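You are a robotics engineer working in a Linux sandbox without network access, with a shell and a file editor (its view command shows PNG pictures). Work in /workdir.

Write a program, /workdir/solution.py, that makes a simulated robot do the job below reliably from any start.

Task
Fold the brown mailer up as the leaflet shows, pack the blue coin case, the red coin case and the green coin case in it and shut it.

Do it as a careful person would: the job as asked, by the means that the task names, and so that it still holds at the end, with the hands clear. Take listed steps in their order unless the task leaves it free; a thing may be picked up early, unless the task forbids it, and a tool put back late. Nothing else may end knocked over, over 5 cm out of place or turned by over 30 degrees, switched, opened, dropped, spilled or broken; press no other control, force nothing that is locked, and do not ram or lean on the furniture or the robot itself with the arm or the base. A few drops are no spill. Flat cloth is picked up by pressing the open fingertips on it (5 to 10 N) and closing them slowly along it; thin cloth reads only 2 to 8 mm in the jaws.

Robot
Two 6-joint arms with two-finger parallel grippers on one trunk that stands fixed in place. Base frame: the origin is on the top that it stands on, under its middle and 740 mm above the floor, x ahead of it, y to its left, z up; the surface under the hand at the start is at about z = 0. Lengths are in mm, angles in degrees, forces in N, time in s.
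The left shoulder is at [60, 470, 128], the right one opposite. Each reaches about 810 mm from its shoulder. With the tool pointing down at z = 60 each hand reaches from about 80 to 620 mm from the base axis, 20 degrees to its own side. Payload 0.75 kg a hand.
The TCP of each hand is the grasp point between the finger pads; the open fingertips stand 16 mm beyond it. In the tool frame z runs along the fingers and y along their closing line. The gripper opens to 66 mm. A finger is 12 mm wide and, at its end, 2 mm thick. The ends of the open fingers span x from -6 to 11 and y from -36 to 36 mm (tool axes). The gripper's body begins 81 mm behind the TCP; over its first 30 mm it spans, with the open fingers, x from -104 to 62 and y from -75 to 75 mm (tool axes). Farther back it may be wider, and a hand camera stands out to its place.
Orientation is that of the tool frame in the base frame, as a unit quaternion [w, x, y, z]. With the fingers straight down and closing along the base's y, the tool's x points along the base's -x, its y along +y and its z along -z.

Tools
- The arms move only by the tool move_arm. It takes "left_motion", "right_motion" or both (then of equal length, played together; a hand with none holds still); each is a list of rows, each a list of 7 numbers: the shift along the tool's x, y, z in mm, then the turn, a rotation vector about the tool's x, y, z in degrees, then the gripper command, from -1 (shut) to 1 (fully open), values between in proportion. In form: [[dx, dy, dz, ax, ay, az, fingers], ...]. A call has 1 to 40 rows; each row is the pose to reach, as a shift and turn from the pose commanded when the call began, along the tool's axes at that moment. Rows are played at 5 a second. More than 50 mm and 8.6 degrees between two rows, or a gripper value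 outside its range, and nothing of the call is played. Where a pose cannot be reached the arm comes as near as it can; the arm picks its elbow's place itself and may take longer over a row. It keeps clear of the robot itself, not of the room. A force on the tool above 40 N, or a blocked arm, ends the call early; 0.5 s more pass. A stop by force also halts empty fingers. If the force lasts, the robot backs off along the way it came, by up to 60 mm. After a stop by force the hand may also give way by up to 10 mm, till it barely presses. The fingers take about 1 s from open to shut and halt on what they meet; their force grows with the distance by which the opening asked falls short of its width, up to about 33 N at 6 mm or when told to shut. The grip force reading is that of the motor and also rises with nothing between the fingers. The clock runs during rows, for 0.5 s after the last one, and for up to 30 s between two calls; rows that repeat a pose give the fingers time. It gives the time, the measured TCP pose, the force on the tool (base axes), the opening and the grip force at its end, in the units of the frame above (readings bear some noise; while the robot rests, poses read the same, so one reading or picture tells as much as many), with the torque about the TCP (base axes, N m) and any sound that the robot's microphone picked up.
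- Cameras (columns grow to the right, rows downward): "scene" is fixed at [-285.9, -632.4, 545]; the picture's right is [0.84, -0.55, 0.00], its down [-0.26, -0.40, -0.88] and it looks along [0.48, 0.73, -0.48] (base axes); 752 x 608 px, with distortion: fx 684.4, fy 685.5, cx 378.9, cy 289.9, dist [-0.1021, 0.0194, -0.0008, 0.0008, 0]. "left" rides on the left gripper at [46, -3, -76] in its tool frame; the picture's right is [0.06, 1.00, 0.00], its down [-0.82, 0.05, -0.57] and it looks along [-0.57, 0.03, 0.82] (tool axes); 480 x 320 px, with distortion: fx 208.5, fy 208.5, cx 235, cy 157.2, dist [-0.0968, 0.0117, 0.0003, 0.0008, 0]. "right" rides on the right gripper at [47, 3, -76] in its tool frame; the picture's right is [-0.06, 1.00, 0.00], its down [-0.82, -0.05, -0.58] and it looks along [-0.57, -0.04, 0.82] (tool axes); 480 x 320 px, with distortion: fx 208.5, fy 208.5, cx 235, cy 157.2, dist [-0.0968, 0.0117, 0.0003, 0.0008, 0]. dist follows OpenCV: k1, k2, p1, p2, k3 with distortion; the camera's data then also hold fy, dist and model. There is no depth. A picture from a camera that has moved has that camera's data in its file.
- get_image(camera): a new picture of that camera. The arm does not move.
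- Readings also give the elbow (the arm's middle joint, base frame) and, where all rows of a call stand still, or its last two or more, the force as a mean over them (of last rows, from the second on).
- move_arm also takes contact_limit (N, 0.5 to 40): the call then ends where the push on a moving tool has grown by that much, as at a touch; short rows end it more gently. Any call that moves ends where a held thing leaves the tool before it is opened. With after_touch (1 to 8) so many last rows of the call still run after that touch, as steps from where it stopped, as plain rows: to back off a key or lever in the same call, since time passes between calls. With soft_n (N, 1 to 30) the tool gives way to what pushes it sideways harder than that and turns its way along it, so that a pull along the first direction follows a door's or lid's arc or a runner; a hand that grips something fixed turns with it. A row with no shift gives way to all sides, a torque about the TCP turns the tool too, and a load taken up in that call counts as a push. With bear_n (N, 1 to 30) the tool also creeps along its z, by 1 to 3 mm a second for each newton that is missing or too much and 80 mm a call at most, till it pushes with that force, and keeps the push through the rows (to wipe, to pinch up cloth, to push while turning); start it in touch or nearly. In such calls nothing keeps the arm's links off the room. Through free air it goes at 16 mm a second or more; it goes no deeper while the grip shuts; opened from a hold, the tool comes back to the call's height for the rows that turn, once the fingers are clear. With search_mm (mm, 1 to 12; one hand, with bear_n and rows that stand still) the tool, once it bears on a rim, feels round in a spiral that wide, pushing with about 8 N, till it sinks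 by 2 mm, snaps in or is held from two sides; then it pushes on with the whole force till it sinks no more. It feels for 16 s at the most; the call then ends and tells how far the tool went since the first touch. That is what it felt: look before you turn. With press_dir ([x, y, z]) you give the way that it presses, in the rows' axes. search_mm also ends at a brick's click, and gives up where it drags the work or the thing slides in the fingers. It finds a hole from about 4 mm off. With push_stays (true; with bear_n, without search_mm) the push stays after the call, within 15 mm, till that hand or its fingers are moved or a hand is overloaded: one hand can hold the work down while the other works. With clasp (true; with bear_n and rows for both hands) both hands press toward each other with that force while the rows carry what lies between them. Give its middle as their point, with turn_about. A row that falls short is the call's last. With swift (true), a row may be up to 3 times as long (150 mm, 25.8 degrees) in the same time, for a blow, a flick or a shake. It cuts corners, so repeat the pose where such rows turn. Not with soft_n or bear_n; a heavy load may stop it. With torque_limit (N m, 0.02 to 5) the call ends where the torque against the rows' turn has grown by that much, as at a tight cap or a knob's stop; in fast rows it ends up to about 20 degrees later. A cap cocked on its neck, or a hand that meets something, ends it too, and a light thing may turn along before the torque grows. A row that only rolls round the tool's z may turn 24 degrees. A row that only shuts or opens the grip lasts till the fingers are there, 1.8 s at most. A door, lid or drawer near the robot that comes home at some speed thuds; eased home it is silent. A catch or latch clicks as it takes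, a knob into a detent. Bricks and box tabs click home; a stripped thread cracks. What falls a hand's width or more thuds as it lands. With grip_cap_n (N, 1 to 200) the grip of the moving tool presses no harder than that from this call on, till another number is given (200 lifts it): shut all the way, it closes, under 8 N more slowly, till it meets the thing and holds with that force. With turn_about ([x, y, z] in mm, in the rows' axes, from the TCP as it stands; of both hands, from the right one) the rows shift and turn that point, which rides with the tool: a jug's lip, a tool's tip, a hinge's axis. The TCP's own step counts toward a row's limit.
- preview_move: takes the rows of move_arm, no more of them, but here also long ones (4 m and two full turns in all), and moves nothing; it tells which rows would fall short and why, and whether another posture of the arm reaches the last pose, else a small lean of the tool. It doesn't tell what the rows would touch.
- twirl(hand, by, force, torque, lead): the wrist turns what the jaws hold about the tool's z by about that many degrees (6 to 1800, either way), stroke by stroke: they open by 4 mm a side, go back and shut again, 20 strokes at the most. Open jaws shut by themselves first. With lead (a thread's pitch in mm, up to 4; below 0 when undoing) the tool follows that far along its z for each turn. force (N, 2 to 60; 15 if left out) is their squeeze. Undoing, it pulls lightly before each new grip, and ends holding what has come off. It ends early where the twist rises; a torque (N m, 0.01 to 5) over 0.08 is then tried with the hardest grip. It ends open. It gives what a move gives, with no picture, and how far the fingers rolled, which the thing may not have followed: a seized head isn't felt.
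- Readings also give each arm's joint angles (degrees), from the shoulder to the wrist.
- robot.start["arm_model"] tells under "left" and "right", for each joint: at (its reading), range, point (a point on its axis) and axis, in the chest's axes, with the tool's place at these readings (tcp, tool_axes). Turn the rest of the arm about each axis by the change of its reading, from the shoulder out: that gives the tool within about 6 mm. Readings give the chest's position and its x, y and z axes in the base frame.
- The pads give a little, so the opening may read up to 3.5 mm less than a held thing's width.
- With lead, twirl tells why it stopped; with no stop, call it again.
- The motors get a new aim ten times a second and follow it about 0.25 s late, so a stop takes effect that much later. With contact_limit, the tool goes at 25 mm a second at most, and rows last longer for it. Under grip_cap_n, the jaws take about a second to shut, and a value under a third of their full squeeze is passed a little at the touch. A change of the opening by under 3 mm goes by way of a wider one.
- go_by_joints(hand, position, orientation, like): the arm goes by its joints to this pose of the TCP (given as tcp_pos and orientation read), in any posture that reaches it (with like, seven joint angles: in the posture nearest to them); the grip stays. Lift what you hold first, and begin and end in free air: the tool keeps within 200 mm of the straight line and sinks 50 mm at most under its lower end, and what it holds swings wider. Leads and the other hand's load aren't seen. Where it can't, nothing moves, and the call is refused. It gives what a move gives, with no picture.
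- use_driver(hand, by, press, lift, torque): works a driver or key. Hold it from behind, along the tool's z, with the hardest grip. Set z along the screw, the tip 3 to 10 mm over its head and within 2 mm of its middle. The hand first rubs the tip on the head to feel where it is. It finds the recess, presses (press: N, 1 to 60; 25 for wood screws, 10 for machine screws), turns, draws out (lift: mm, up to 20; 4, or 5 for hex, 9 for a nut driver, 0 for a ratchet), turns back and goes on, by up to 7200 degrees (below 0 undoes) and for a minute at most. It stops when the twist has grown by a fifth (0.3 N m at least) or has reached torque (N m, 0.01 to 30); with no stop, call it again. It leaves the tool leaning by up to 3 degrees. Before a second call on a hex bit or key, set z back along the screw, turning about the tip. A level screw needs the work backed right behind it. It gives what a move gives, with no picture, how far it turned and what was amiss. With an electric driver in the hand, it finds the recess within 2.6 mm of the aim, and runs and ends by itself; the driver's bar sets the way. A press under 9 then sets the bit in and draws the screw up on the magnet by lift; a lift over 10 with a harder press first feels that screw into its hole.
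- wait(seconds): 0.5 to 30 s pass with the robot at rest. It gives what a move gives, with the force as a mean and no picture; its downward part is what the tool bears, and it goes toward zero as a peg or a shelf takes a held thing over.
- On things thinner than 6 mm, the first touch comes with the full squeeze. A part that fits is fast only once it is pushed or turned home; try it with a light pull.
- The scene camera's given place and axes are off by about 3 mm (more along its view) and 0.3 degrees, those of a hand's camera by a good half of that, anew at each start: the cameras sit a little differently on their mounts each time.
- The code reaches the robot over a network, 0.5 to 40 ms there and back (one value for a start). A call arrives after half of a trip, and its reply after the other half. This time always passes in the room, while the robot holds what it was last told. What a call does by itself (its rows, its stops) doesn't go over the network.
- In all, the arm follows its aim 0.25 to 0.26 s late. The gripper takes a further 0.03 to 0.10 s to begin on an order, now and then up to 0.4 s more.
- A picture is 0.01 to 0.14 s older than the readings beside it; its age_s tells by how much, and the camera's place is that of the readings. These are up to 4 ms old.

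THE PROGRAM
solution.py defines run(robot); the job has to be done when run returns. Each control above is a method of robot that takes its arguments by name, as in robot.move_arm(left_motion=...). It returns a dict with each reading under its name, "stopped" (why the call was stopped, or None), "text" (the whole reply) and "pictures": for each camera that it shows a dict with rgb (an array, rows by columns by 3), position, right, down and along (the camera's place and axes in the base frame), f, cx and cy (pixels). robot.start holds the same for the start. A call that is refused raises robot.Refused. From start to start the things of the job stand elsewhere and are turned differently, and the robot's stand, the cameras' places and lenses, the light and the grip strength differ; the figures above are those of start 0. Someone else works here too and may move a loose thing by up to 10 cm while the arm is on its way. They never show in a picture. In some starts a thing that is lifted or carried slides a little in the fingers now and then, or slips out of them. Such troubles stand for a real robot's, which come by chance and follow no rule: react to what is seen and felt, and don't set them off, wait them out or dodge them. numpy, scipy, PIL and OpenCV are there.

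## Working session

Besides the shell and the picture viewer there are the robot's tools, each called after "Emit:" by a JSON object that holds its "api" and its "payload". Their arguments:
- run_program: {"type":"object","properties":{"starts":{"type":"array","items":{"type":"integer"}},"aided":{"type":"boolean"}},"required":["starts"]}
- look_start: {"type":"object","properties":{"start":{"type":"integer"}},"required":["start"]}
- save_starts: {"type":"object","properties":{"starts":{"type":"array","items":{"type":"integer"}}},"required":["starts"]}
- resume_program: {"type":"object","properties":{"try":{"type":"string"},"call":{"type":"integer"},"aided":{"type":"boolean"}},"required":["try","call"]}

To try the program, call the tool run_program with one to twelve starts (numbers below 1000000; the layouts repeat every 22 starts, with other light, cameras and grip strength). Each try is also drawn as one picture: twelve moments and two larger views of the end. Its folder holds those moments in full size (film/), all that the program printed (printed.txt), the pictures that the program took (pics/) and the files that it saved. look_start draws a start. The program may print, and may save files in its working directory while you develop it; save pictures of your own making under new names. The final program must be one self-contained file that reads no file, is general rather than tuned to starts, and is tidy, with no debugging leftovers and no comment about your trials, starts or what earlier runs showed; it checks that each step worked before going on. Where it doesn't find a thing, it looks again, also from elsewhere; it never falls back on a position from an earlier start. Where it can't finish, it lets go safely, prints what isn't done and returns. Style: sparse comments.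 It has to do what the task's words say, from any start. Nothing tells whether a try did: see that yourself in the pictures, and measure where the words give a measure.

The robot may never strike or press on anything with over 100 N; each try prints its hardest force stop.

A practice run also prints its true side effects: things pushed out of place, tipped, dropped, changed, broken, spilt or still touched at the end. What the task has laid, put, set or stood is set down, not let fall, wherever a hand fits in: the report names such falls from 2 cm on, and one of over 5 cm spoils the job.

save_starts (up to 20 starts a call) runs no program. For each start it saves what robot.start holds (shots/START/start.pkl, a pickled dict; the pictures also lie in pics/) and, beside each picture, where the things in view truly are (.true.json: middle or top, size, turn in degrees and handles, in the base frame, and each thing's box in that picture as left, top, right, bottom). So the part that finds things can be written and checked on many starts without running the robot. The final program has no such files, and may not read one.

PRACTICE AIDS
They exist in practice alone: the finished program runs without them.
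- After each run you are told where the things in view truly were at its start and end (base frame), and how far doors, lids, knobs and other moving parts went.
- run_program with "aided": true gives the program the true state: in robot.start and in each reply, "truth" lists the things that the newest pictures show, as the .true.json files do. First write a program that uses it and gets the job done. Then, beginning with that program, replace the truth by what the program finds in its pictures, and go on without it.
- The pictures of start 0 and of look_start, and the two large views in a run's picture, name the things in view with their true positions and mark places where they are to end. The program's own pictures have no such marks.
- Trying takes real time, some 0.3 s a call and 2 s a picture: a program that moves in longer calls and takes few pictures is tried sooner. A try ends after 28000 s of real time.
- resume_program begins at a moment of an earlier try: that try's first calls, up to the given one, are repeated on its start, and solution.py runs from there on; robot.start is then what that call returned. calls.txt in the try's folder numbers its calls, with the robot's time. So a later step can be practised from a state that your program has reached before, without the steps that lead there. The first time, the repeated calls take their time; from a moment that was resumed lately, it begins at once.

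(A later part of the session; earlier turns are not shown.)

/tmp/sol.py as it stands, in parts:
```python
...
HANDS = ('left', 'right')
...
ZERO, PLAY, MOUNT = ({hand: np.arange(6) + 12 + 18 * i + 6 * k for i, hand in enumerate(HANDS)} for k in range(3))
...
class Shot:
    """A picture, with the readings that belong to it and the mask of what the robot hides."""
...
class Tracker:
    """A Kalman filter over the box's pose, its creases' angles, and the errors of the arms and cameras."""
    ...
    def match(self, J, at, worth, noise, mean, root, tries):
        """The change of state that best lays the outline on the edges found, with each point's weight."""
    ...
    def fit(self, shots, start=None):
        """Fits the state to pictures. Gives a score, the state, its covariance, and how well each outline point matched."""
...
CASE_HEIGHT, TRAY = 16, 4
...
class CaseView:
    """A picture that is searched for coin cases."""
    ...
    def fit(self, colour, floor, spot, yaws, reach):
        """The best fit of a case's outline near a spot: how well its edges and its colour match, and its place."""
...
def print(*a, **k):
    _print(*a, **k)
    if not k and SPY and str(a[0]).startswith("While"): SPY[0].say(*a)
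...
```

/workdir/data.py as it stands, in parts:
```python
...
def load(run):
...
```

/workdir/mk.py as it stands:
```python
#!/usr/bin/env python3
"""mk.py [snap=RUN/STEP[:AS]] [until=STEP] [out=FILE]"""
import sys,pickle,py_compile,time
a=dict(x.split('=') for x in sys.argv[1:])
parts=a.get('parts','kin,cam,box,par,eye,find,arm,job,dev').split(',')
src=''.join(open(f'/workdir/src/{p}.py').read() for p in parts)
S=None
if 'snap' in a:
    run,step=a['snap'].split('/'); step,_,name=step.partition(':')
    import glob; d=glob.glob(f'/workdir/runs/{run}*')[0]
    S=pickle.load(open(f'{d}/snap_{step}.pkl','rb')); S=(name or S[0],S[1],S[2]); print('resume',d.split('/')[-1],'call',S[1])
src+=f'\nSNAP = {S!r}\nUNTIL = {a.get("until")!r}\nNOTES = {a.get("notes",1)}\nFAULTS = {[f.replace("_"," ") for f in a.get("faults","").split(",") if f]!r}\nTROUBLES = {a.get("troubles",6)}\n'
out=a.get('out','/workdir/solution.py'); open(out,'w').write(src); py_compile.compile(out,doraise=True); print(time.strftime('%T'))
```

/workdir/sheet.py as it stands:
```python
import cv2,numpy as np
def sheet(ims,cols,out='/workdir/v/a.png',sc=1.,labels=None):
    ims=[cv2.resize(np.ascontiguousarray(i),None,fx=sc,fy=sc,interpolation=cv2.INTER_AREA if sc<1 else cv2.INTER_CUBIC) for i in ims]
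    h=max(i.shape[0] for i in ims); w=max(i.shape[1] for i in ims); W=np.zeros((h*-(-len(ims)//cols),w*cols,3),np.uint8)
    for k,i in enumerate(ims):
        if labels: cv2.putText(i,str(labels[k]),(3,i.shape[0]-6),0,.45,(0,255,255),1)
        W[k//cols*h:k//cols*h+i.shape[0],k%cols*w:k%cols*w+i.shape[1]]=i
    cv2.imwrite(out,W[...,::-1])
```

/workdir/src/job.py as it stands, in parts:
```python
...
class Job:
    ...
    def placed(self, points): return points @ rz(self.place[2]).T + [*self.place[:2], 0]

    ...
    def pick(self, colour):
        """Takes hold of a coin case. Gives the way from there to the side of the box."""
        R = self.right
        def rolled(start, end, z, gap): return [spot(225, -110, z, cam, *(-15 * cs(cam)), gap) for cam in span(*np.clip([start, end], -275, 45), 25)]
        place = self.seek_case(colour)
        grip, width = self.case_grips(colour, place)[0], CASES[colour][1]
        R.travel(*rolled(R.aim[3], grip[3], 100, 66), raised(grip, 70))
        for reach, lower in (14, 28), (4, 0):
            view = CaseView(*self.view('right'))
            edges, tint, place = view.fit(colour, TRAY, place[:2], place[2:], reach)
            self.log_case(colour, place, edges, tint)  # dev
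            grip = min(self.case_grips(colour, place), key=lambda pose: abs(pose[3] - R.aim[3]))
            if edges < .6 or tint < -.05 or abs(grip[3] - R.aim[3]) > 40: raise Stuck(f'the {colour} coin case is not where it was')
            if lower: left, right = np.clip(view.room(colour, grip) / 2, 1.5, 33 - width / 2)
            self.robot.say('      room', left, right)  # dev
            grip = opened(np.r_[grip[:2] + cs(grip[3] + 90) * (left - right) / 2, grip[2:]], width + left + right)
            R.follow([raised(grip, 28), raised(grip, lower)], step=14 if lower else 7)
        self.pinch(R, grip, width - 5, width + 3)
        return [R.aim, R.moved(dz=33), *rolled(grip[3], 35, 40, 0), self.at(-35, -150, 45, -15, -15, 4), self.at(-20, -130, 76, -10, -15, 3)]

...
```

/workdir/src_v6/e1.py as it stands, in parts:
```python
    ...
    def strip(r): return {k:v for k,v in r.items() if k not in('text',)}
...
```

```bash
cd /workdir && cat > t18.py <<'E'
from tv import *
import glob,base64,re
rng=np.random.default_rng(0); res={}
for d in sorted(glob.glob('runs/065_*')+glob.glob('runs/061_*')):
    log=pickle.load(open(d+'/log.pkl','rb')); marks=pickle.load(open(d+'/marks.pkl','rb'))
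    prev=None
    for l in open(d+'/notes.txt'):
        m=re.match(r'\[(\d+)\]   case (\w+) \[(.*?)\] (.*\))(.*)',l)
        if not m: continue
        n,c,place=int(m[1]),m[2],np.array(m[3].split(),float)
        if not m[5].strip(): prev=place; continue
        if prev is None: continue
        x=[k for k in marks if k[0]<=n][-1][2]; T=Tracker(); T.x=x.copy()
        for h in HANDS: T.x[PLAY[h]]=0
        s=Shot('right',log[n][2]['pictures']['right'],log[n-1][2]); v=CaseView(s,T.placed(s))
        tr=eval(m[4]); out=f"{d[5:]} {n} {c}"; es=[]
        for reach in 14,30:
            t=time.time(); e,tint,p=v.fit(c,TRAY,prev[:2],prev[2:],reach); es.append(p[:2]-tr[0][:2])
            out+=f" | {p[:2]-tr[0][:2]} {e:.2f} {tint:.2f} {time.time()-t:.1f}s"
        res.setdefault(c,[]).append((e,tint))
        if np.linalg.norm(es[0]-es[1])>2 or e<.78 or np.linalg.norm(es[1])>7: print(out)
        prev=None
    del log
for c,v in res.items(): print(c,len(v),np.sort(np.array(v),0)[:4].T*100)
E
python3 t18.py
```

```text
061_start55 227 blue | [-3. -3.] 0.73 0.43 0.0s | [-3. -3.] 0.73 0.43 0.0s
061_start56 212 blue | [7. 3.] 0.86 0.28 0.0s | [7. 3.] 0.86 0.28 0.0s
061_start62 246 red | [7. 1.] 0.93 0.38 0.0s | [7. 1.] 0.93 0.38 0.0s
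061_start62 261 green | [8.  1.5] 0.86 0.56 0.0s | [8.  1.5] 0.86 0.56 0.0s
061_start63 216 blue | [-7.5  2. ] 0.78 0.40 0.0s | [-7.5  2. ] 0.78 0.40 0.0s
061_start63 231 red | [-8.5  4. ] 0.95 0.47 0.0s | [-8.5  4. ] 0.95 0.47 0.0s
061_start63 246 green | [-10.5   2.5] 0.87 0.48 0.0s | [-10.5   2.5] 0.87 0.48 0.0s
065_start67 259 blue | [ 9.  18.5] 0.69 0.06 0.0s | [-8.5 -0.5] 0.90 0.49 0.0s
065_start67 277 red | [-8.5  0. ] 0.97 0.46 0.0s | [-8.5  0. ] 0.97 0.46 0.0s
065_start67 295 green | [-8.5  1. ] 0.90 0.65 0.0s | [-8.5  1. ] 0.90 0.65 0.0s
065_start67 316 green | [-8.5 -0.5] 0.91 0.59 0.0s | [-8.5 -0.5] 0.91 0.59 0.0s
blue 28 [[73.3 78.4 78.6 81.5]
 [22.3 27.7 27.9 30.7]]
red 24 [[93.4 93.9 94.6 94.6]
 [25.8 26.1 35.3 37.5]]
green 25 [[83.5 83.6 84.2 84.7]
 [18.  28.3 37.7 41.5]]
```

```bash
cd /workdir && sed -i "s/for reach, lower in (14, 28), (4, 0):/for reach, lower in (30, 28), (4, 0):/" src/job.py && grep -n "for reach, lower" src/job.py && ./mk.py && cat > sm.sh <<'E'
#!/bin/bash
for d in runs/$1_*; do echo "$d: $(grep -c TROUBLE $d/notes.txt) troubles; $(grep -o 'blue\[[^]]*\]' $d/notes.txt | tail -1) $(grep -o 'red\[[^]]*\]' $d/notes.txt | tail -1) $(grep -o 'green\[[^]]*\]' $d/notes.txt | tail -1); clicks $(grep -o click $d/notes.txt | wc -l); weak $(grep -c weak $d/notes.txt); $(grep '   #' $d/notes.txt | grep -v click | cut -c1-110 | head -3 | tr '\n' '|')"; done
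E
chmod +x sm.sh
```

```text
687:        for reach, lower in (30, 28), (4, 0):
07:37:13
```

Emit:
{"api": "run_program", "payload": {"starts": [78,79,80,81,82,83,84,85,89,95,104,105], "aided": true}}

```text
start 78: the program ran to its end; ended at 423 s after 313 calls; force stops 0; side effects: none; picture: runs/066_start78/film.png
truly, at the start (base frame, mm): brown mailer middle [90.0, 258.0, 2.0], turned -64.0 degrees; blue coin case middle [56.0, -153.0, 12.0], turned -89.0 degrees; brown mailer inside top [94.0, 259.0, 3.0], turned -64.0 degrees; red coin case middle [141.0, -157.0, 12.0], turned -97.0 degrees; green coin case middle [226.0, -160.0, 12.0], turned -86.0 degrees; brown mailer right inner wall middle [172.0, 90.0, 2.0], turned to 0.0 degrees (shut 90.0, open 0.0); brown mailer right wall top middle [158.0, 118.0, 2.0], turned to 0.0 degrees (shut 90.0, open 0.0); brown mailer right back ear middle [215.0, 191.0, 2.0], turned to 0.0 degrees (shut 90.0, open 0.0); brown mailer right outer wall middle [144.0, 147.0, 2.0], turned to -0.0 degrees (shut 90.0, open 0.0); brown mailer right lid wing middle [287.0, 238.0, 2.0], turned to 0.0 degrees (shut 90.0, open 0.0); brown tray middle [460.0, -130.0, 15.0], turned -90.0 degrees; grey goods tray middle [141.0, -157.0, 6.0], turned -92.0 degrees; brown mailer right front ear middle [66.0, 118.0, 2.0], turned to -0.0 degrees (shut 90.0, open 0.0); full nickel tube middle [415.0, 512.0, 42.0], turned 90.0 degrees; brown mailer tuck flap middle [312.0, 366.0, 2.0], turned to -0.0 degrees (shut 90.0, open 0.0); red cloth middle [432.0, 230.0, 10.0], its own corners [[387.0, 423.0, 1.0], [374.0, 37.0, 1.0], [503.0, 37.0, 1.0], [478.0, 425.0, 2.0]], 41% lying open
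truly, at the end (base frame, mm): brown mailer middle [145.0, 127.0, 2.0], turned -30.0 degrees; blue coin case middle [114.0, -129.0, 26.0], turned -66.0 degrees; brown mailer inside top [147.0, 130.0, 3.0], turned -30.0 degrees; red coin case middle [141.0, -157.0, 12.0], turned -97.0 degrees; green coin case middle [226.0, -160.0, 12.0], turned -86.0 degrees; brown mailer left lid wing middle [82.0, 226.0, 114.0], turned to -0.0 degrees (shut 90.0, open 0.0); brown mailer tuck flap middle [169.0, 170.0, 192.0], turned to 1.1 degrees (shut 90.0, open 0.0); grey goods tray middle [141.0, -157.0, 6.0], turned -92.0 degrees; brown mailer lid middle [172.0, 175.0, 113.0], turned to 8.2 degrees (shut 90.0, open 0.0); brown mailer right wall top middle [223.0, 82.0, 60.0], turned to 79.7 degrees (shut 90.0, open 0.0); brown mailer left wall top middle [66.0, 171.0, 60.0], turned to 80.7 degrees (shut 90.0, open 0.0); brown mailer right outer wall middle [226.0, 81.0, 31.0], turned to 89.6 degrees (shut 90.0, open 0.0); brown mailer right lid wing middle [262.0, 124.0, 114.0], turned to -0.0 degrees (shut 90.0, open 0.0); brown mailer left outer wall middle [63.0, 173.0, 31.0], turned to 89.6 degrees (shut 90.0, open 0.0); brown mailer left inner wall middle [70.0, 169.0, 32.0], turned to 98.5 degrees (shut 90.0, open 0.0); brown mailer front wall middle [117.0, 77.0, 30.0], turned to 87.0 degrees (shut 90.0, open 0.0)
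truly, parts that move: brown mailer right inner wall turns from 90 (shut) to 0 (open) degrees: 0 at the start, 0 to 116.7 on the way, 99.5 at the end; brown mailer right wall top turns from 90 (shut) to 0 (open) degrees: 0 at the start, 0 to 93.9 on the way, 79.7 at the end; brown mailer right back ear turns from 90 (shut) to 0 (open) degrees: 0 at the start, -27.3 to 154.1 on the way, 89.5 at the end; brown mailer right outer wall turns from 90 (shut) to 0 (open) degrees: -0 at the start, -1 to 90.6 on the way, 89.6 at the end; brown mailer right lid wing turns from 90 (shut) to 0 (open) degrees: 0 at the start, 0 to 0.2 on the way, -0 at the end; brown mailer right front ear turns from 90 (shut) to 0 (open) degrees: -0 at the start, -4.5 to 166.4 on the way, 89.5 at the end; brown mailer tuck flap turns from 90 (shut) to 0 (open) degrees: -0 at the start, -0 to 3.1 on the way, 1.1 at the end; brown mailer front wall turns from 90 (shut) to 0 (open) degrees: 0 at the start, 0 to 136.9 on the way, 87 at the end
Letting go: the right hand did not get hold.
Letting go: the right hand did not get hold.
Letting go: the right hand did not get hold.
Letting go: stopped in row 11 (right hand): the held thing left the tool; the commanded pose is now the measured one.
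While withdrawing, the right arm cannot reach [ 238. -113.  139.   50.    1.  -15.].
GAVE UP blue_coin_case

start 79: the program ran to its end; ended at 506 s after 358 calls; force stops 0; side effects: none; picture: runs/066_start79/film.png
truly, at the start (base frame, mm): brown mailer middle [93.0, 196.0, 2.0], turned -73.0 degrees; blue coin case middle [211.0, -319.0, 12.0], turned 55.0 degrees; brown mailer inside top [96.0, 197.0, 3.0], turned -73.0 degrees; red coin case middle [144.0, -266.0, 12.0], turned 47.0 degrees; green coin case middle [78.0, -213.0, 12.0], turned 58.0 degrees; red cloth middle [432.0, 130.0, 10.0], its own corners [[387.0, 323.0, 1.0], [374.0, -62.0, 1.0], [503.0, -63.0, 1.0], [478.0, 325.0, 2.0]], 41% lying open; brown mailer right lid wing middle [284.0, 147.0, 2.0], turned to 0.0 degrees (shut 90.0, open 0.0); brown tray middle [460.0, -230.0, 15.0], turned -90.0 degrees; brown mailer right back ear middle [205.0, 111.0, 2.0], turned to 0.0 degrees (shut 90.0, open 0.0); leaflet middle [607.0, 104.0, 133.0], turned -90.0 degrees; brown mailer right inner wall middle [147.0, 18.0, 2.0], turned to 0.0 degrees (shut 90.0, open 0.0); brown mailer right wall top middle [138.0, 48.0, 2.0], turned to 0.0 degrees (shut 90.0, open 0.0); brown mailer tuck flap middle [329.0, 268.0, 2.0], turned to -0.0 degrees (shut 90.0, open 0.0); brown mailer lid middle [253.0, 245.0, 2.0], turned to -0.0 degrees (shut 90.0, open 0.0); grey goods tray middle [144.0, -266.0, 6.0], turned 52.0 degrees; brown mailer right outer wall middle [128.0, 79.0, 2.0], turned to -0.0 degrees (shut 90.0, open 0.0)
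truly, at the end (base frame, mm): brown mailer middle [199.0, 125.0, 2.0], turned -108.0 degrees; brown mailer back wall middle [252.0, 107.0, 31.0], turned to 89.5 degrees (shut 90.0, open 0.0); brown mailer lid middle [201.0, 124.0, 58.0], turned to 91.6 degrees (shut 90.0, open 0.0); brown mailer tuck flap middle [150.0, 141.0, 32.0], turned to 87.6 degrees (shut 90.0, open 0.0); brown mailer front wall middle [145.0, 143.0, 30.0], turned to 86.6 degrees (shut 90.0, open 0.0); brown mailer right lid wing middle [176.0, 50.0, 37.0], turned to 98.5 degrees (shut 90.0, open 0.0); brown mailer right wall top middle [171.0, 39.0, 60.0], turned to 82.1 degrees (shut 90.0, open 0.0); brown mailer right inner wall middle [172.0, 43.0, 32.0], turned to 97.1 degrees (shut 90.0, open 0.0); brown mailer left wall top middle [228.0, 210.0, 60.0], turned to 81.7 degrees (shut 90.0, open 0.0); brown mailer right outer wall middle [170.0, 36.0, 31.0], turned to 89.5 degrees (shut 90.0, open 0.0); brown mailer right front ear middle [140.0, 50.0, 31.0], turned to 89.5 degrees (shut 90.0, open 0.0); brown mailer left inner wall middle [227.0, 207.0, 32.0], turned to 97.5 degrees (shut 90.0, open 0.0); red cloth middle [432.0, 130.0, 10.0], its own corners [[387.0, 323.0, 1.0], [374.0, -62.0, 1.0], [503.0, -63.0, 1.0], [478.0, 325.0, 2.0]], 41% lying open; brown mailer left outer wall middle [229.0, 214.0, 31.0], turned to 89.6 degrees (shut 90.0, open 0.0); leaflet middle [607.0, 104.0, 133.0], turned -90.0 degrees; brown tray middle [460.0, -230.0, 15.0], turned -90.0 degrees
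truly, parts that move: brown mailer right lid wing turns from 90 (shut) to 0 (open) degrees: 0 at the start, 0 to 172 on the way, 98.5 at the end; brown mailer right back ear turns from 90 (shut) to 0 (open) degrees: 0 at the start, -30.9 to 153.4 on the way, 89.5 at the end; brown mailer right inner wall turns from 90 (shut) to 0 (open) degrees: 0 at the start, 0 to 110.1 on the way, 97.1 at the end; brown mailer right wall top turns from 90 (shut) to 0 (open) degrees: 0 at the start, 0 to 93.3 on the way, 82.1 at the end; brown mailer tuck flap turns from 90 (shut) to 0 (open) degrees: -0 at the start, -0 to 111.7 on the way, 87.6 at the end; brown mailer lid turns from 90 (shut) to 0 (open) degrees: -0 at the start, -0 to 91.6 on the way, 91.6 at the end; brown mailer right outer wall turns from 90 (shut) to 0 (open) degrees: -0 at the start, -0.8 to 90.5 on the way, 89.5 at the end; brown mailer back wall turns from 90 (shut) to 0 (open) degrees: -0 at the start, -0 to 149 on the way, 89.5 at the end

start 80: the program ran to its end; ended at 560 s after 401 calls; force stops 0; side effects: none; picture: runs/066_start80/film.png
truly, at the start (base frame, mm): brown mailer middle [58.0, 242.0, 2.0], turned -54.0 degrees; blue coin case middle [213.0, -137.0, 12.0], turned 98.0 degrees; red coin case middle [128.0, -144.0, 12.0], turned 90.0 degrees; green coin case middle [44.0, -151.0, 12.0], turned 101.0 degrees; brown mailer right inner wall middle [167.0, 90.0, 2.0], turned to 0.0 degrees (shut 90.0, open 0.0); brown mailer right wall top middle [148.0, 116.0, 2.0], turned to 0.0 degrees (shut 90.0, open 0.0); brown mailer tuck flap middle [258.0, 386.0, 2.0], turned to -0.0 degrees (shut 90.0, open 0.0); brown tray middle [460.0, -130.0, 15.0],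 turned -90.0 degrees; brown mailer right lid wing middle [255.0, 256.0, 2.0], turned to 0.0 degrees (shut 90.0, open 0.0); brown mailer right outer wall middle [129.0, 142.0, 2.0], turned to -0.0 degrees (shut 90.0, open 0.0); grey goods tray middle [128.0, -144.0, 6.0], turned 95.0 degrees; brown mailer right back ear middle [192.0, 198.0, 2.0], turned to 0.0 degrees (shut 90.0, open 0.0); brown mailer lid middle [194.0, 340.0, 2.0], turned to -0.0 degrees (shut 90.0, open 0.0); red cloth middle [432.0, 230.0, 10.0], its own corners [[387.0, 423.0, 1.0], [374.0, 37.0, 1.0], [503.0, 37.0, 1.0], [478.0, 425.0, 2.0]], 41% lying open; full nickel tube middle [415.0, 512.0, 42.0], turned 90.0 degrees; white push cap middle [350.0, 512.0, 7.0], turned 90.0 degrees
truly, at the end (base frame, mm): brown mailer middle [204.0, 122.0, 2.0], turned -110.0 degrees; brown mailer back wall middle [258.0, 103.0, 31.0], turned to 88.0 degrees (shut 90.0, open 0.0); brown mailer lid middle [208.0, 121.0, 60.0], turned to 91.4 degrees (shut 90.0, open 0.0); brown mailer right back ear middle [204.0, 27.0, 30.0], turned to 89.5 degrees (shut 90.0, open 0.0); brown mailer tuck flap middle [156.0, 140.0, 35.0], turned to 87.1 degrees (shut 90.0, open 0.0); brown mailer front wall middle [150.0, 142.0, 30.0], turned to 84.5 degrees (shut 90.0, open 0.0); brown mailer right lid wing middle [180.0, 47.0, 39.0], turned to 98.3 degrees (shut 90.0, open 0.0); brown mailer right wall top middle [174.0, 38.0, 60.0], turned to 78.8 degrees (shut 90.0, open 0.0); brown mailer right inner wall middle [175.0, 41.0, 32.0], turned to 100.3 degrees (shut 90.0, open 0.0); brown mailer left wall top middle [235.0, 207.0, 60.0], turned to 80.7 degrees (shut 90.0, open 0.0); brown mailer right outer wall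 middle [173.0, 35.0, 31.0], turned to 89.6 degrees (shut 90.0, open 0.0); brown mailer right front ear middle [142.0, 49.0, 31.0], turned to 89.5 degrees (shut 90.0, open 0.0); brown mailer left front ear middle [203.0, 219.0, 31.0], turned to 89.5 degrees (shut 90.0, open 0.0); brown mailer left inner wall middle [234.0, 204.0, 32.0], turned to 98.5 degrees (shut 90.0, open 0.0); brown mailer left outer wall middle [236.0, 210.0, 31.0], turned to 89.6 degrees (shut 90.0, open 0.0); red cloth middle [432.0, 230.0, 10.0], its own corners [[387.0, 423.0, 1.0], [374.0, 37.0, 1.0], [503.0, 37.0, 1.0], [478.0, 425.0, 2.0]], 41% lying open
truly, parts that move: brown mailer right inner wall turns from 90 (shut) to 0 (open) degrees: 0 at the start, 0 to 118.2 on the way, 100.3 at the end; brown mailer right wall top turns from 90 (shut) to 0 (open) degrees: 0 at the start, 0 to 92.3 on the way, 78.8 at the end; brown mailer tuck flap turns from 90 (shut) to 0 (open) degrees: -0 at the start, -0 to 104.8 on the way, 87.1 at the end; brown mailer right lid wing turns from 90 (shut) to 0 (open) degrees: 0 at the start, 0 to 169.9 on the way, 98.3 at the end; brown mailer right outer wall turns from 90 (shut) to 0 (open) degrees: -0 at the start, -0.1 to 90.6 on the way, 89.6 at the end; brown mailer right back ear turns from 90 (shut) to 0 (open) degrees: 0 at the start, -25.4 to 152.3 on the way, 89.5 at the end; brown mailer lid turns from 90 (shut) to 0 (open) degrees: -0 at the start, -0 to 91.4 on the way, 91.4 at the end; brown mailer back wall turns from 90 (shut) to 0 (open) degrees: -0 at the start, -0.2 to 147 on the way, 88 at the end
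Letting go: the blue coin case is not where it was.
Letting go: stopped in row 9 (right hand): the held thing left the tool; the commanded pose is now the measured one.

start 81: the program ran to its end; ended at 563 s after 387 calls; force stops 0; side effects: none; picture: runs/066_start81/film.png
truly, at the start (base frame, mm): brown mailer middle [59.0, 179.0, 2.0], turned -101.0 degrees; blue coin case middle [59.0, -228.0, 12.0], turned -98.0 degrees; brown mailer inside top [63.0, 178.0, 3.0], turned -101.0 degrees; red coin case middle [142.0, -244.0, 12.0], turned -106.0 degrees; green coin case middle [226.0, -259.0, 12.0], turned -95.0 degrees; brown mailer tuck flap middle [301.0, 130.0, 2.0], turned to -0.0 degrees (shut 90.0, open 0.0); red cloth middle [432.0, 130.0, 10.0], its own corners [[387.0, 323.0, 1.0], [374.0, -63.0, 1.0], [503.0, -63.0, 1.0], [478.0, 325.0, 2.0]], 41% lying open; brown mailer right lid wing middle [204.0, 45.0, 2.0], turned to 0.0 degrees (shut 90.0, open 0.0); brown mailer lid middle [223.0, 146.0, 2.0], turned to -0.0 degrees (shut 90.0, open 0.0); brown tray middle [460.0, -230.0, 15.0], turned -90.0 degrees; ring light middle [465.0, -480.0, 126.0], turned -90.0 degrees; brown mailer left lid wing middle [245.0, 247.0, 2.0], turned to 0.0 degrees (shut 90.0, open 0.0); brown mailer right back ear middle [118.0, 51.0, 2.0], turned to 0.0 degrees (shut 90.0, open 0.0); leaflet middle [619.0, 138.0, 133.0], turned -93.0 degrees; brown mailer back wall middle [142.0, 162.0, 2.0], turned to -0.0 degrees (shut 90.0, open 0.0); grey goods tray middle [142.0, -244.0, 6.0], turned -101.0 degrees
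truly, at the end (base frame, mm): brown mailer middle [208.0, 130.0, 2.0], turned -109.0 degrees; brown mailer back wall middle [260.0, 112.0, 31.0], turned to 91.3 degrees (shut 90.0, open 0.0); brown mailer lid middle [209.0, 130.0, 59.0], turned to 89.3 degrees (shut 90.0, open 0.0); brown mailer tuck flap middle [158.0, 147.0, 33.0], turned to 90.0 degrees (shut 90.0, open 0.0); brown mailer right wall top middle [179.0, 45.0, 60.0], turned to 85.1 degrees (shut 90.0, open 0.0); brown mailer front wall middle [154.0, 149.0, 30.0], turned to 85.9 degrees (shut 90.0, open 0.0); brown mailer right lid wing middle [182.0, 56.0, 38.0], turned to 99.8 degrees (shut 90.0, open 0.0); brown mailer right inner wall middle [180.0, 48.0, 32.0], turned to 94.1 degrees (shut 90.0, open 0.0); brown mailer right outer wall middle [178.0, 42.0, 31.0], turned to 89.5 degrees (shut 90.0, open 0.0); brown mailer left wall top middle [238.0, 215.0, 60.0], turned to 82.3 degrees (shut 90.0, open 0.0); red cloth middle [432.0, 130.0, 10.0], its own corners [[387.0, 323.0, 1.0], [374.0, -63.0, 1.0], [503.0, -63.0, 1.0], [478.0, 325.0, 2.0]], 41% lying open; brown mailer right front ear middle [147.0, 56.0, 31.0], turned to 89.5 degrees (shut 90.0, open 0.0); brown mailer left inner wall middle [237.0, 212.0, 32.0], turned to 96.9 degrees (shut 90.0, open 0.0); brown mailer left outer wall middle [239.0, 218.0, 31.0], turned to 89.6 degrees (shut 90.0, open 0.0); leaflet middle [619.0, 138.0, 133.0], turned -93.0 degrees; brown tray middle [460.0, -230.0, 15.0], turned -90.0 degrees
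truly, parts that move: brown mailer tuck flap turns from 90 (shut) to 0 (open) degrees: -0 at the start, -0 to 111 on the way, 90 at the end; brown mailer right lid wing turns from 90 (shut) to 0 (open) degrees: 0 at the start, 0 to 172 on the way, 99.8 at the end; brown mailer lid turns from 90 (shut) to 0 (open) degrees: -0 at the start, -0 to 89.3 on the way, 89.3 at the end; brown mailer left lid wing turns from 90 (shut) to 0 (open) degrees: 0 at the start, 0 to 172 on the way, 99.5 at the end; brown mailer right back ear turns from 90 (shut) to 0 (open) degrees: 0 at the start, -30.7 to 147.5 on the way, 89.5 at the end; brown mailer back wall turns from 90 (shut) to 0 (open) degrees: -0 at the start, -0 to 149 on the way, 91.3 at the end; brown mailer right inner wall turns from 90 (shut) to 0 (open) degrees: 0 at the start, 0 to 118.9 on the way, 94.1 at the end; brown mailer left outer wall turns from 90 (shut) to 0 (open) degrees: -0 at the start, -0.2 to 90.5 on the way, 89.6 at the end
Letting go: the crease is not folded far enough.

start 82: the program ran to its end; ended at 247 s after 198 calls; force stops 0; side effects: coin cloth was pushed out of place; picture: runs/066_start82/film.png
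truly, at the start (base frame, mm): brown mailer middle [129.0, 183.0, 2.0], turned -99.0 degrees; blue coin case middle [196.0, -314.0, 12.0], turned 24.0 degrees; brown mailer inside top [133.0, 182.0, 3.0], turned -99.0 degrees; red coin case middle [166.0, -235.0, 12.0], turned 16.0 degrees; green coin case middle [135.0, -156.0, 12.0], turned 27.0 degrees; brown mailer tuck flap middle [373.0, 146.0, 3.0], turned to 0.1 degrees (shut 90.0, open 0.0); brown mailer lid middle [295.0, 157.0, 2.0], turned to 0.4 degrees (shut 90.0, open 0.0); brown mailer right lid wing middle [280.0, 55.0, 2.0], turned to -0.0 degrees (shut 90.0, open 0.0); red cloth middle [431.0, 130.0, 10.0], its own corners [[387.0, 323.0, 1.0], [374.0, -62.0, 1.0], [503.0, -63.0, 1.0], [478.0, 325.0, 2.0]], 41% lying open; brown mailer back wall middle [213.0, 170.0, 2.0], turned to 0.2 degrees (shut 90.0, open 0.0); brown mailer right back ear middle [194.0, 57.0, 2.0], turned to -0.0 degrees (shut 90.0, open 0.0); brown mailer left lid wing middle [311.0, 259.0, 2.0], turned to -0.0 degrees (shut 90.0, open 0.0); brown mailer left back ear middle [229.0, 283.0, 2.0], turned to -0.0 degrees (shut 90.0, open 0.0); leaflet middle [619.0, 125.0, 133.0], turned -93.0 degrees; brown tray middle [460.0, -230.0, 15.0], turned -90.0 degrees; grey goods tray middle [166.0, -235.0, 6.0], turned 21.0 degrees
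truly, at the end (base frame, mm): brown mailer middle [102.0, 179.0, 2.0], turned -98.0 degrees; blue coin case middle [196.0, -314.0, 12.0], turned 24.0 degrees; brown mailer inside top [106.0, 179.0, 3.0], turned -98.0 degrees; red coin case middle [166.0, -235.0, 12.0], turned 16.0 degrees; green coin case middle [135.0, -156.0, 12.0], turned 27.0 degrees; grey goods tray middle [166.0, -235.0, 6.0], turned 21.0 degrees; brown mailer right lid wing middle [254.0, 53.0, 2.0], turned to 0.1 degrees (shut 90.0, open 0.0); brown mailer right back ear middle [168.0, 54.0, 2.0], turned to 0.5 degrees (shut 90.0, open 0.0); brown mailer right inner wall middle [75.0, -5.0, 2.0], turned to -0.1 degrees (shut 90.0, open 0.0); brown mailer right wall top middle [80.0, 26.0, 2.0], turned to -0.2 degrees (shut 90.0, open 0.0); brown mailer left front ear middle [36.0, 304.0, 2.0], turned to 0.3 degrees (shut 90.0, open 0.0); brown mailer front wall middle [19.0, 191.0, 2.0], turned to 0.2 degrees (shut 90.0, open 0.0); brown mailer right outer wall middle [85.0, 58.0, 2.0], turned to 0.2 degrees (shut 90.0, open 0.0); brown mailer left outer wall middle [119.0, 301.0, 2.0], turned to 0.1 degrees (shut 90.0, open 0.0); brown mailer left wall top middle [124.0, 333.0, 2.0], turned to -0.1 degrees (shut 90.0, open 0.0); brown mailer left inner wall middle [128.0, 364.0, 2.0], turned to -0.0 degrees (shut 90.0, open 0.0)
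truly, parts that move: brown mailer tuck flap turns from 90 (shut) to 0 (open) degrees: 0.1 at the start, -2.9 to 0.1 on the way, -0.4 at the end; brown mailer lid turns from 90 (shut) to 0 (open) degrees: 0.4 at the start, 0 to 0.9 on the way, 0.1 at the end; brown mailer right lid wing turns from 90 (shut) to 0 (open) degrees: -0 at the start, -0 to 0.1 on the way, 0.1 at the end; brown mailer back wall turns from 90 (shut) to 0 (open) degrees: 0.2 at the start, 0 to 0.8 on the way, -0 at the end; brown mailer right back ear turns from 90 (shut) to 0 (open) degrees: -0 at the start, -0 to 0.6 on the way, 0.5 at the end; brown mailer left lid wing turns from 90 (shut) to 0 (open) degrees: -0 at the start, -0 to -0 on the way, 0 at the end; brown mailer left back ear turns from 90 (shut) to 0 (open) degrees: -0 at the start, -0 to 0.5 on the way, 0.4 at the end; brown mailer right inner wall turns from 90 (shut) to 0 (open) degrees: -0 at the start, -0.1 to -0 on the way, -0.1 at the end
Letting go: the blank is out of sight.
Letting go: stopped in row 2 (left hand): the held thing left the tool; the commanded pose is now the measured one.
While withdrawing, the left arm cannot reach [397.  96. 250.  90.  -5.  -5.].
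Letting go: the right hand found nothing to press on.
Letting go: the right hand found nothing to press on.
GAVE UP freeing_it_of_the_cloth

start 83: the program ran to its end; ended at 601 s after 428 calls; force stops 1, the hardest at 46 N; side effects: none; picture: runs/066_start83/film.png
truly, at the start (base frame, mm): brown mailer middle [136.0, 144.0, 2.0], turned -104.0 degrees; blue coin case middle [247.0, -248.0, 12.0], turned 97.0 degrees; brown mailer inside top [140.0, 143.0, 3.0], turned -104.0 degrees; red coin case middle [162.0, -253.0, 12.0], turned 89.0 degrees; green coin case middle [78.0, -258.0, 12.0], turned 100.0 degrees; brown mailer tuck flap middle [376.0, 86.0, 3.0], turned to 0.1 degrees (shut 90.0, open 0.0); red cloth middle [432.0, 80.0, 10.0], its own corners [[387.0, 273.0, 1.0], [374.0, -112.0, 1.0], [503.0, -113.0, 1.0], [478.0, 275.0, 2.0]], 41% lying open; brown mailer right lid wing middle [276.0, 4.0, 2.0], turned to -0.0 degrees (shut 90.0, open 0.0); brown mailer lid middle [299.0, 105.0, 2.0], turned to 0.4 degrees (shut 90.0, open 0.0); brown mailer right back ear middle [190.0, 13.0, 2.0], turned to -0.0 degrees (shut 90.0, open 0.0); brown mailer back wall middle [219.0, 124.0, 2.0], turned to 0.2 degrees (shut 90.0, open 0.0); brown mailer left lid wing middle [324.0, 205.0, 2.0], turned to -0.0 degrees (shut 90.0, open 0.0); leaflet middle [620.0, 98.0, 133.0], turned -87.0 degrees; brown mailer left back ear middle [244.0, 236.0, 2.0], turned to -0.0 degrees (shut 90.0, open 0.0); brown mailer right outer wall middle [108.0, 25.0, 2.0], turned to 0.0 degrees (shut 90.0, open 0.0); brown mailer right wall top middle [100.0, -7.0, 2.0], turned to -0.0 degrees (shut 90.0, open 0.0)
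truly, at the end (base frame, mm): brown mailer middle [203.0, 127.0, 2.0], turned -108.0 degrees; brown mailer back wall middle [256.0, 110.0, 31.0], turned to 89.7 degrees (shut 90.0, open 0.0); brown mailer lid middle [204.0, 126.0, 58.0], turned to 92.0 degrees (shut 90.0, open 0.0); brown mailer tuck flap middle [153.0, 143.0, 31.0], turned to 87.3 degrees (shut 90.0, open 0.0); brown mailer front wall middle [148.0, 144.0, 30.0], turned to 86.4 degrees (shut 90.0, open 0.0); brown mailer right lid wing middle [180.0, 51.0, 37.0], turned to 99.1 degrees (shut 90.0, open 0.0); brown mailer right wall top middle [175.0, 41.0, 60.0], turned to 80.5 degrees (shut 90.0, open 0.0); brown mailer right inner wall middle [176.0, 44.0, 32.0], turned to 98.7 degrees (shut 90.0, open 0.0); brown mailer left wall top middle [230.0, 213.0, 60.0], turned to 81.5 degrees (shut 90.0, open 0.0); brown mailer right outer wall middle [174.0, 38.0, 31.0], turned to 89.6 degrees (shut 90.0, open 0.0); brown mailer right front ear middle [144.0, 51.0, 31.0], turned to 89.5 degrees (shut 90.0, open 0.0); brown mailer left inner wall middle [229.0, 209.0, 32.0], turned to 97.7 degrees (shut 90.0, open 0.0); brown mailer left outer wall middle [231.0, 216.0, 31.0], turned to 89.6 degrees (shut 90.0, open 0.0); red cloth middle [452.0, 77.0, 9.0], its own corners [[364.0, 190.0, 6.0], [352.0, -83.0, 1.0], [500.0, -118.0, 1.0], [498.0, 266.0, 2.0]], 43% lying open; white push cap middle [350.0, 363.0, 7.0], turned 90.0 degrees; leaflet middle [620.0, 98.0, 133.0], turned -87.0 degrees
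truly, parts that move: brown mailer tuck flap turns from 90 (shut) to 0 (open) degrees: 0.1 at the start, 0.1 to 110.8 on the way, 87.3 at the end; brown mailer right lid wing turns from 90 (shut) to 0 (open) degrees: -0 at the start, -0.1 to 171.1 on the way, 99.1 at the end; brown mailer lid turns from 90 (shut) to 0 (open) degrees: 0.4 at the start, -0.1 to 92 on the way, 92 at the end; brown mailer right back ear turns from 90 (shut) to 0 (open) degrees: -0 at the start, -32 to 156 on the way, 89.5 at the end; brown mailer back wall turns from 90 (shut) to 0 (open) degrees: 0.2 at the start, 0 to 149.2 on the way, 89.7 at the end; brown mailer left lid wing turns from 90 (shut) to 0 (open) degrees: -0 at the start, -0.1 to 172 on the way, 99.6 at the end; brown mailer left back ear turns from 90 (shut) to 0 (open) degrees: -0 at the start, -13.6 to 150.7 on the way, 89.5 at the end; brown mailer right outer wall turns from 90 (shut) to 0 (open) degrees: 0 at the start, -0.6 to 90.5 on the way, 89.6 at the end
Letting go: stopped in row 5 (right hand): the force on the tool passed its limit at 46 N (the readings are from after the stop); the commanded pose is now the measured one.

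start 84: the program ran to its end; ended at 537 s after 384 calls; force stops 0; side effects: none; picture: runs/066_start84/film.png
truly, at the start (base frame, mm): brown mailer middle [63.0, 230.0, 2.0], turned -103.0 degrees; blue coin case middle [149.0, -64.0, 12.0], turned -153.0 degrees; brown mailer inside top [67.0, 229.0, 3.0], turned -103.0 degrees; red coin case middle [184.0, -141.0, 12.0], turned -161.0 degrees; green coin case middle [218.0, -219.0, 12.0], turned -150.0 degrees; brown mailer right lid wing middle [203.0, 91.0, 2.0], turned to 0.0 degrees (shut 90.0, open 0.0); brown mailer tuck flap middle [303.0, 174.0, 2.0], turned to -0.0 degrees (shut 90.0, open 0.0); grey goods tray middle [184.0, -141.0, 6.0], turned -156.0 degrees; brown mailer lid middle [226.0, 192.0, 2.0], turned to -0.0 degrees (shut 90.0, open 0.0); brown mailer left lid wing middle [250.0, 292.0, 2.0], turned to 0.0 degrees (shut 90.0, open 0.0); red cloth middle [432.0, 230.0, 10.0], its own corners [[387.0, 423.0, 1.0], [374.0, 38.0, 1.0], [503.0, 37.0, 1.0], [478.0, 425.0, 2.0]], 41% lying open; brown tray middle [460.0, -130.0, 15.0], turned -90.0 degrees; brown mailer left back ear middle [170.0, 322.0, 2.0], turned to 0.0 degrees (shut 90.0, open 0.0); brown mailer back wall middle [145.0, 211.0, 2.0], turned to -0.0 degrees (shut 90.0, open 0.0); brown mailer right wall top middle [28.0, 79.0, 2.0], turned to 0.0 degrees (shut 90.0, open 0.0); brown mailer right inner wall middle [20.0, 48.0, 2.0], turned to 0.0 degrees (shut 90.0, open 0.0)
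truly, at the end (base frame, mm): brown mailer middle [204.0, 125.0, 2.0], turned -111.0 degrees; brown mailer back wall middle [255.0, 105.0, 31.0], turned to 91.3 degrees (shut 90.0, open 0.0); brown mailer lid middle [204.0, 125.0, 60.0], turned to 88.5 degrees (shut 90.0, open 0.0); brown mailer tuck flap middle [154.0, 144.0, 34.0], turned to 90.4 degrees (shut 90.0, open 0.0); brown mailer front wall middle [149.0, 146.0, 30.0], turned to 83.5 degrees (shut 90.0, open 0.0); brown mailer right wall top middle [172.0, 40.0, 60.0], turned to 82.0 degrees (shut 90.0, open 0.0); brown mailer right lid wing middle [175.0, 51.0, 39.0], turned to 98.5 degrees (shut 90.0, open 0.0); brown mailer right inner wall middle [173.0, 44.0, 32.0], turned to 97.2 degrees (shut 90.0, open 0.0); brown mailer right outer wall middle [170.0, 37.0, 31.0], turned to 89.6 degrees (shut 90.0, open 0.0); brown mailer left wall top middle [235.0, 209.0, 60.0], turned to 82.2 degrees (shut 90.0, open 0.0); brown mailer right front ear middle [139.0, 53.0, 32.0], turned to 89.5 degrees (shut 90.0, open 0.0); brown mailer left inner wall middle [234.0, 206.0, 32.0], turned to 97.1 degrees (shut 90.0, open 0.0); brown mailer left outer wall middle [237.0, 212.0, 31.0], turned to 89.6 degrees (shut 90.0, open 0.0); red cloth middle [432.0, 230.0, 10.0], its own corners [[387.0, 423.0, 1.0], [374.0, 38.0, 1.0], [503.0, 37.0, 1.0], [478.0, 425.0, 2.0]], 41% lying open; grey goods tray middle [201.0, -157.0, 6.0], turned -162.0 degrees; brown tray middle [460.0, -130.0, 15.0], turned -90.0 degrees
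truly, parts that move: brown mailer right lid wing turns from 90 (shut) to 0 (open) degrees: 0 at the start, 0 to 172 on the way, 98.5 at the end; brown mailer tuck flap turns from 90 (shut) to 0 (open) degrees: -0 at the start, -0 to 108.3 on the way, 90.4 at the end; brown mailer lid turns from 90 (shut) to 0 (open) degrees: -0 at the start, -0.1 to 88.5 on the way, 88.5 at the end; brown mailer left lid wing turns from 90 (shut) to 0 (open) degrees: 0 at the start, 0 to 171.4 on the way, 99 at the end; brown mailer left back ear turns from 90 (shut) to 0 (open) degrees: 0 at the start, -11.7 to 158.6 on the way, 89.5 at the end; brown mailer back wall turns from 90 (shut) to 0 (open) degrees: -0 at the start, -0 to 148.3 on the way, 91.3 at the end; brown mailer right wall top turns from 90 (shut) to 0 (open) degrees: 0 at the start, 0 to 92.6 on the way, 82 at the end; brown mailer right inner wall turns from 90 (shut) to 0 (open) degrees: 0 at the start, 0 to 117.6 on the way, 97.2 at the end
Letting go: the crease is not folded far enough.

start 85: the program ran to its end; ended at 426 s after 306 calls; force stops 4, the hardest at 66 N; side effects: none; picture: runs/066_start85/film.png
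truly, at the start (base frame, mm): brown mailer middle [86.0, 197.0, 2.0], turned -86.0 degrees; blue coin case middle [205.0, -269.0, 12.0], turned 69.0 degrees; brown mailer inside top [90.0, 197.0, 3.0], turned -86.0 degrees; red coin case middle [127.0, -235.0, 12.0], turned 61.0 degrees; green coin case middle [50.0, -200.0, 12.0], turned 72.0 degrees; brown tray middle [460.0, -230.0, 15.0], turned -90.0 degrees; red cloth middle [432.0, 130.0, 10.0], its own corners [[387.0, 323.0, 1.0], [374.0, -62.0, 1.0], [503.0, -63.0, 1.0], [478.0, 325.0, 2.0]], 41% lying open; brown mailer right lid wing middle [261.0, 106.0, 2.0], turned to 0.0 degrees (shut 90.0, open 0.0); brown mailer tuck flap middle [332.0, 214.0, 2.0], turned to -0.0 degrees (shut 90.0, open 0.0); brown mailer lid middle [253.0, 209.0, 2.0], turned to -0.0 degrees (shut 90.0, open 0.0); brown mailer right back ear middle [177.0, 89.0, 2.0], turned to 0.0 degrees (shut 90.0, open 0.0); ring light middle [465.0, -480.0, 126.0], turned -90.0 degrees; leaflet middle [615.0, 163.0, 133.0], turned -92.0 degrees; brown mailer back wall middle [170.0, 203.0, 2.0], turned to -0.0 degrees (shut 90.0, open 0.0); brown mailer right wall top middle [96.0, 42.0, 2.0], turned to 0.0 degrees (shut 90.0, open 0.0); brown mailer right outer wall middle [94.0, 75.0, 2.0], turned to -0.0 degrees (shut 90.0, open 0.0)
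truly, at the end (base frame, mm): brown mailer middle [112.0, 158.0, 2.0], turned -25.0 degrees; blue coin case middle [205.0, -269.0, 12.0], turned 69.0 degrees; brown mailer inside top [114.0, 162.0, 3.0], turned -25.0 degrees; red coin case middle [127.0, -235.0, 12.0], turned 61.0 degrees; green coin case middle [50.0, -200.0, 12.0], turned 72.0 degrees; brown mailer tuck flap middle [133.0, 203.0, 192.0], turned to 1.2 degrees (shut 90.0, open 0.0); brown mailer left lid wing middle [42.0, 252.0, 114.0], turned to -0.0 degrees (shut 90.0, open 0.0); brown mailer lid middle [136.0, 209.0, 113.0], turned to 8.2 degrees (shut 90.0, open 0.0); brown mailer left inner wall middle [1.0, 210.0, 66.0], turned to 30.1 degrees (shut 90.0, open 0.0); grey goods tray middle [127.0, -235.0, 6.0], turned 66.0 degrees; brown mailer left back ear middle [39.0, 266.0, 28.0], turned to -24.7 degrees (shut 90.0, open 0.0); brown mailer left wall top middle [-15.0, 217.0, 39.0], turned to 59.6 degrees (shut 90.0, open 0.0); brown mailer left front ear middle [16.0, 168.0, 29.0], turned to 85.1 degrees (shut 90.0, open 0.0); brown mailer right lid wing middle [230.0, 166.0, 114.0], turned to -0.0 degrees (shut 90.0, open 0.0); brown mailer right front ear middle [181.0, 92.0, 29.0], turned to 89.5 degrees (shut 90.0, open 0.0); brown mailer left outer wall middle [6.0, 207.0, 19.0], turned to 35.9 degrees (shut 90.0, open 0.0)
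truly, parts that move: brown mailer right lid wing turns from 90 (shut) to 0 (open) degrees: 0 at the start, 0 to 0.2 on the way, -0 at the end; brown mailer tuck flap turns from 90 (shut) to 0 (open) degrees: -0 at the start, -0 to 3 on the way, 1.2 at the end; brown mailer lid turns from 90 (shut) to 0 (open) degrees: -0 at the start, -0 to 21.3 on the way, 8.2 at the end; brown mailer right back ear turns from 90 (shut) to 0 (open) degrees: 0 at the start, -27.8 to 156.5 on the way, 89.5 at the end; brown mailer back wall turns from 90 (shut) to 0 (open) degrees: -0 at the start, -0 to 148.2 on the way, 85.7 at the end; brown mailer right wall top turns from 90 (shut) to 0 (open) degrees: 0 at the start, 0 to 89.9 on the way, 79.5 at the end; brown mailer right outer wall turns from 90 (shut) to 0 (open) degrees: -0 at the start, -1.5 to 90.6 on the way, 89.6 at the end; brown mailer right inner wall turns from 90 (shut) to 0 (open) degrees: 0 at the start, 0 to 114.1 on the way, 99.7 at the end
Letting go: out of reach.
While withdrawing, out of reach.
Letting go: stopped in row 6 (left hand): the force on the tool passed its limit at 45 N (the readings are from after the stop); the commanded pose is now the measured one.
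Letting go: stopped in row 5 (left hand): the force on the tool passed its limit at 66 N (the readings are from after the stop); the commanded pose is now the measured one.
Letting go: stopped in row 5 (left hand): the force on the tool passed its limit at 42 N (the readings are from after the stop); the commanded pose is now the measured one.
Letting go: stopped in row 5 (left hand): the force on the tool passed its limit at 43 N (the readings are from after the stop); the commanded pose is now the measured one.
GAVE UP left_wall

start 89: the program ran to its end; ended at 511 s after 357 calls; force stops 0; side effects: none; picture: runs/066_start89/film.png
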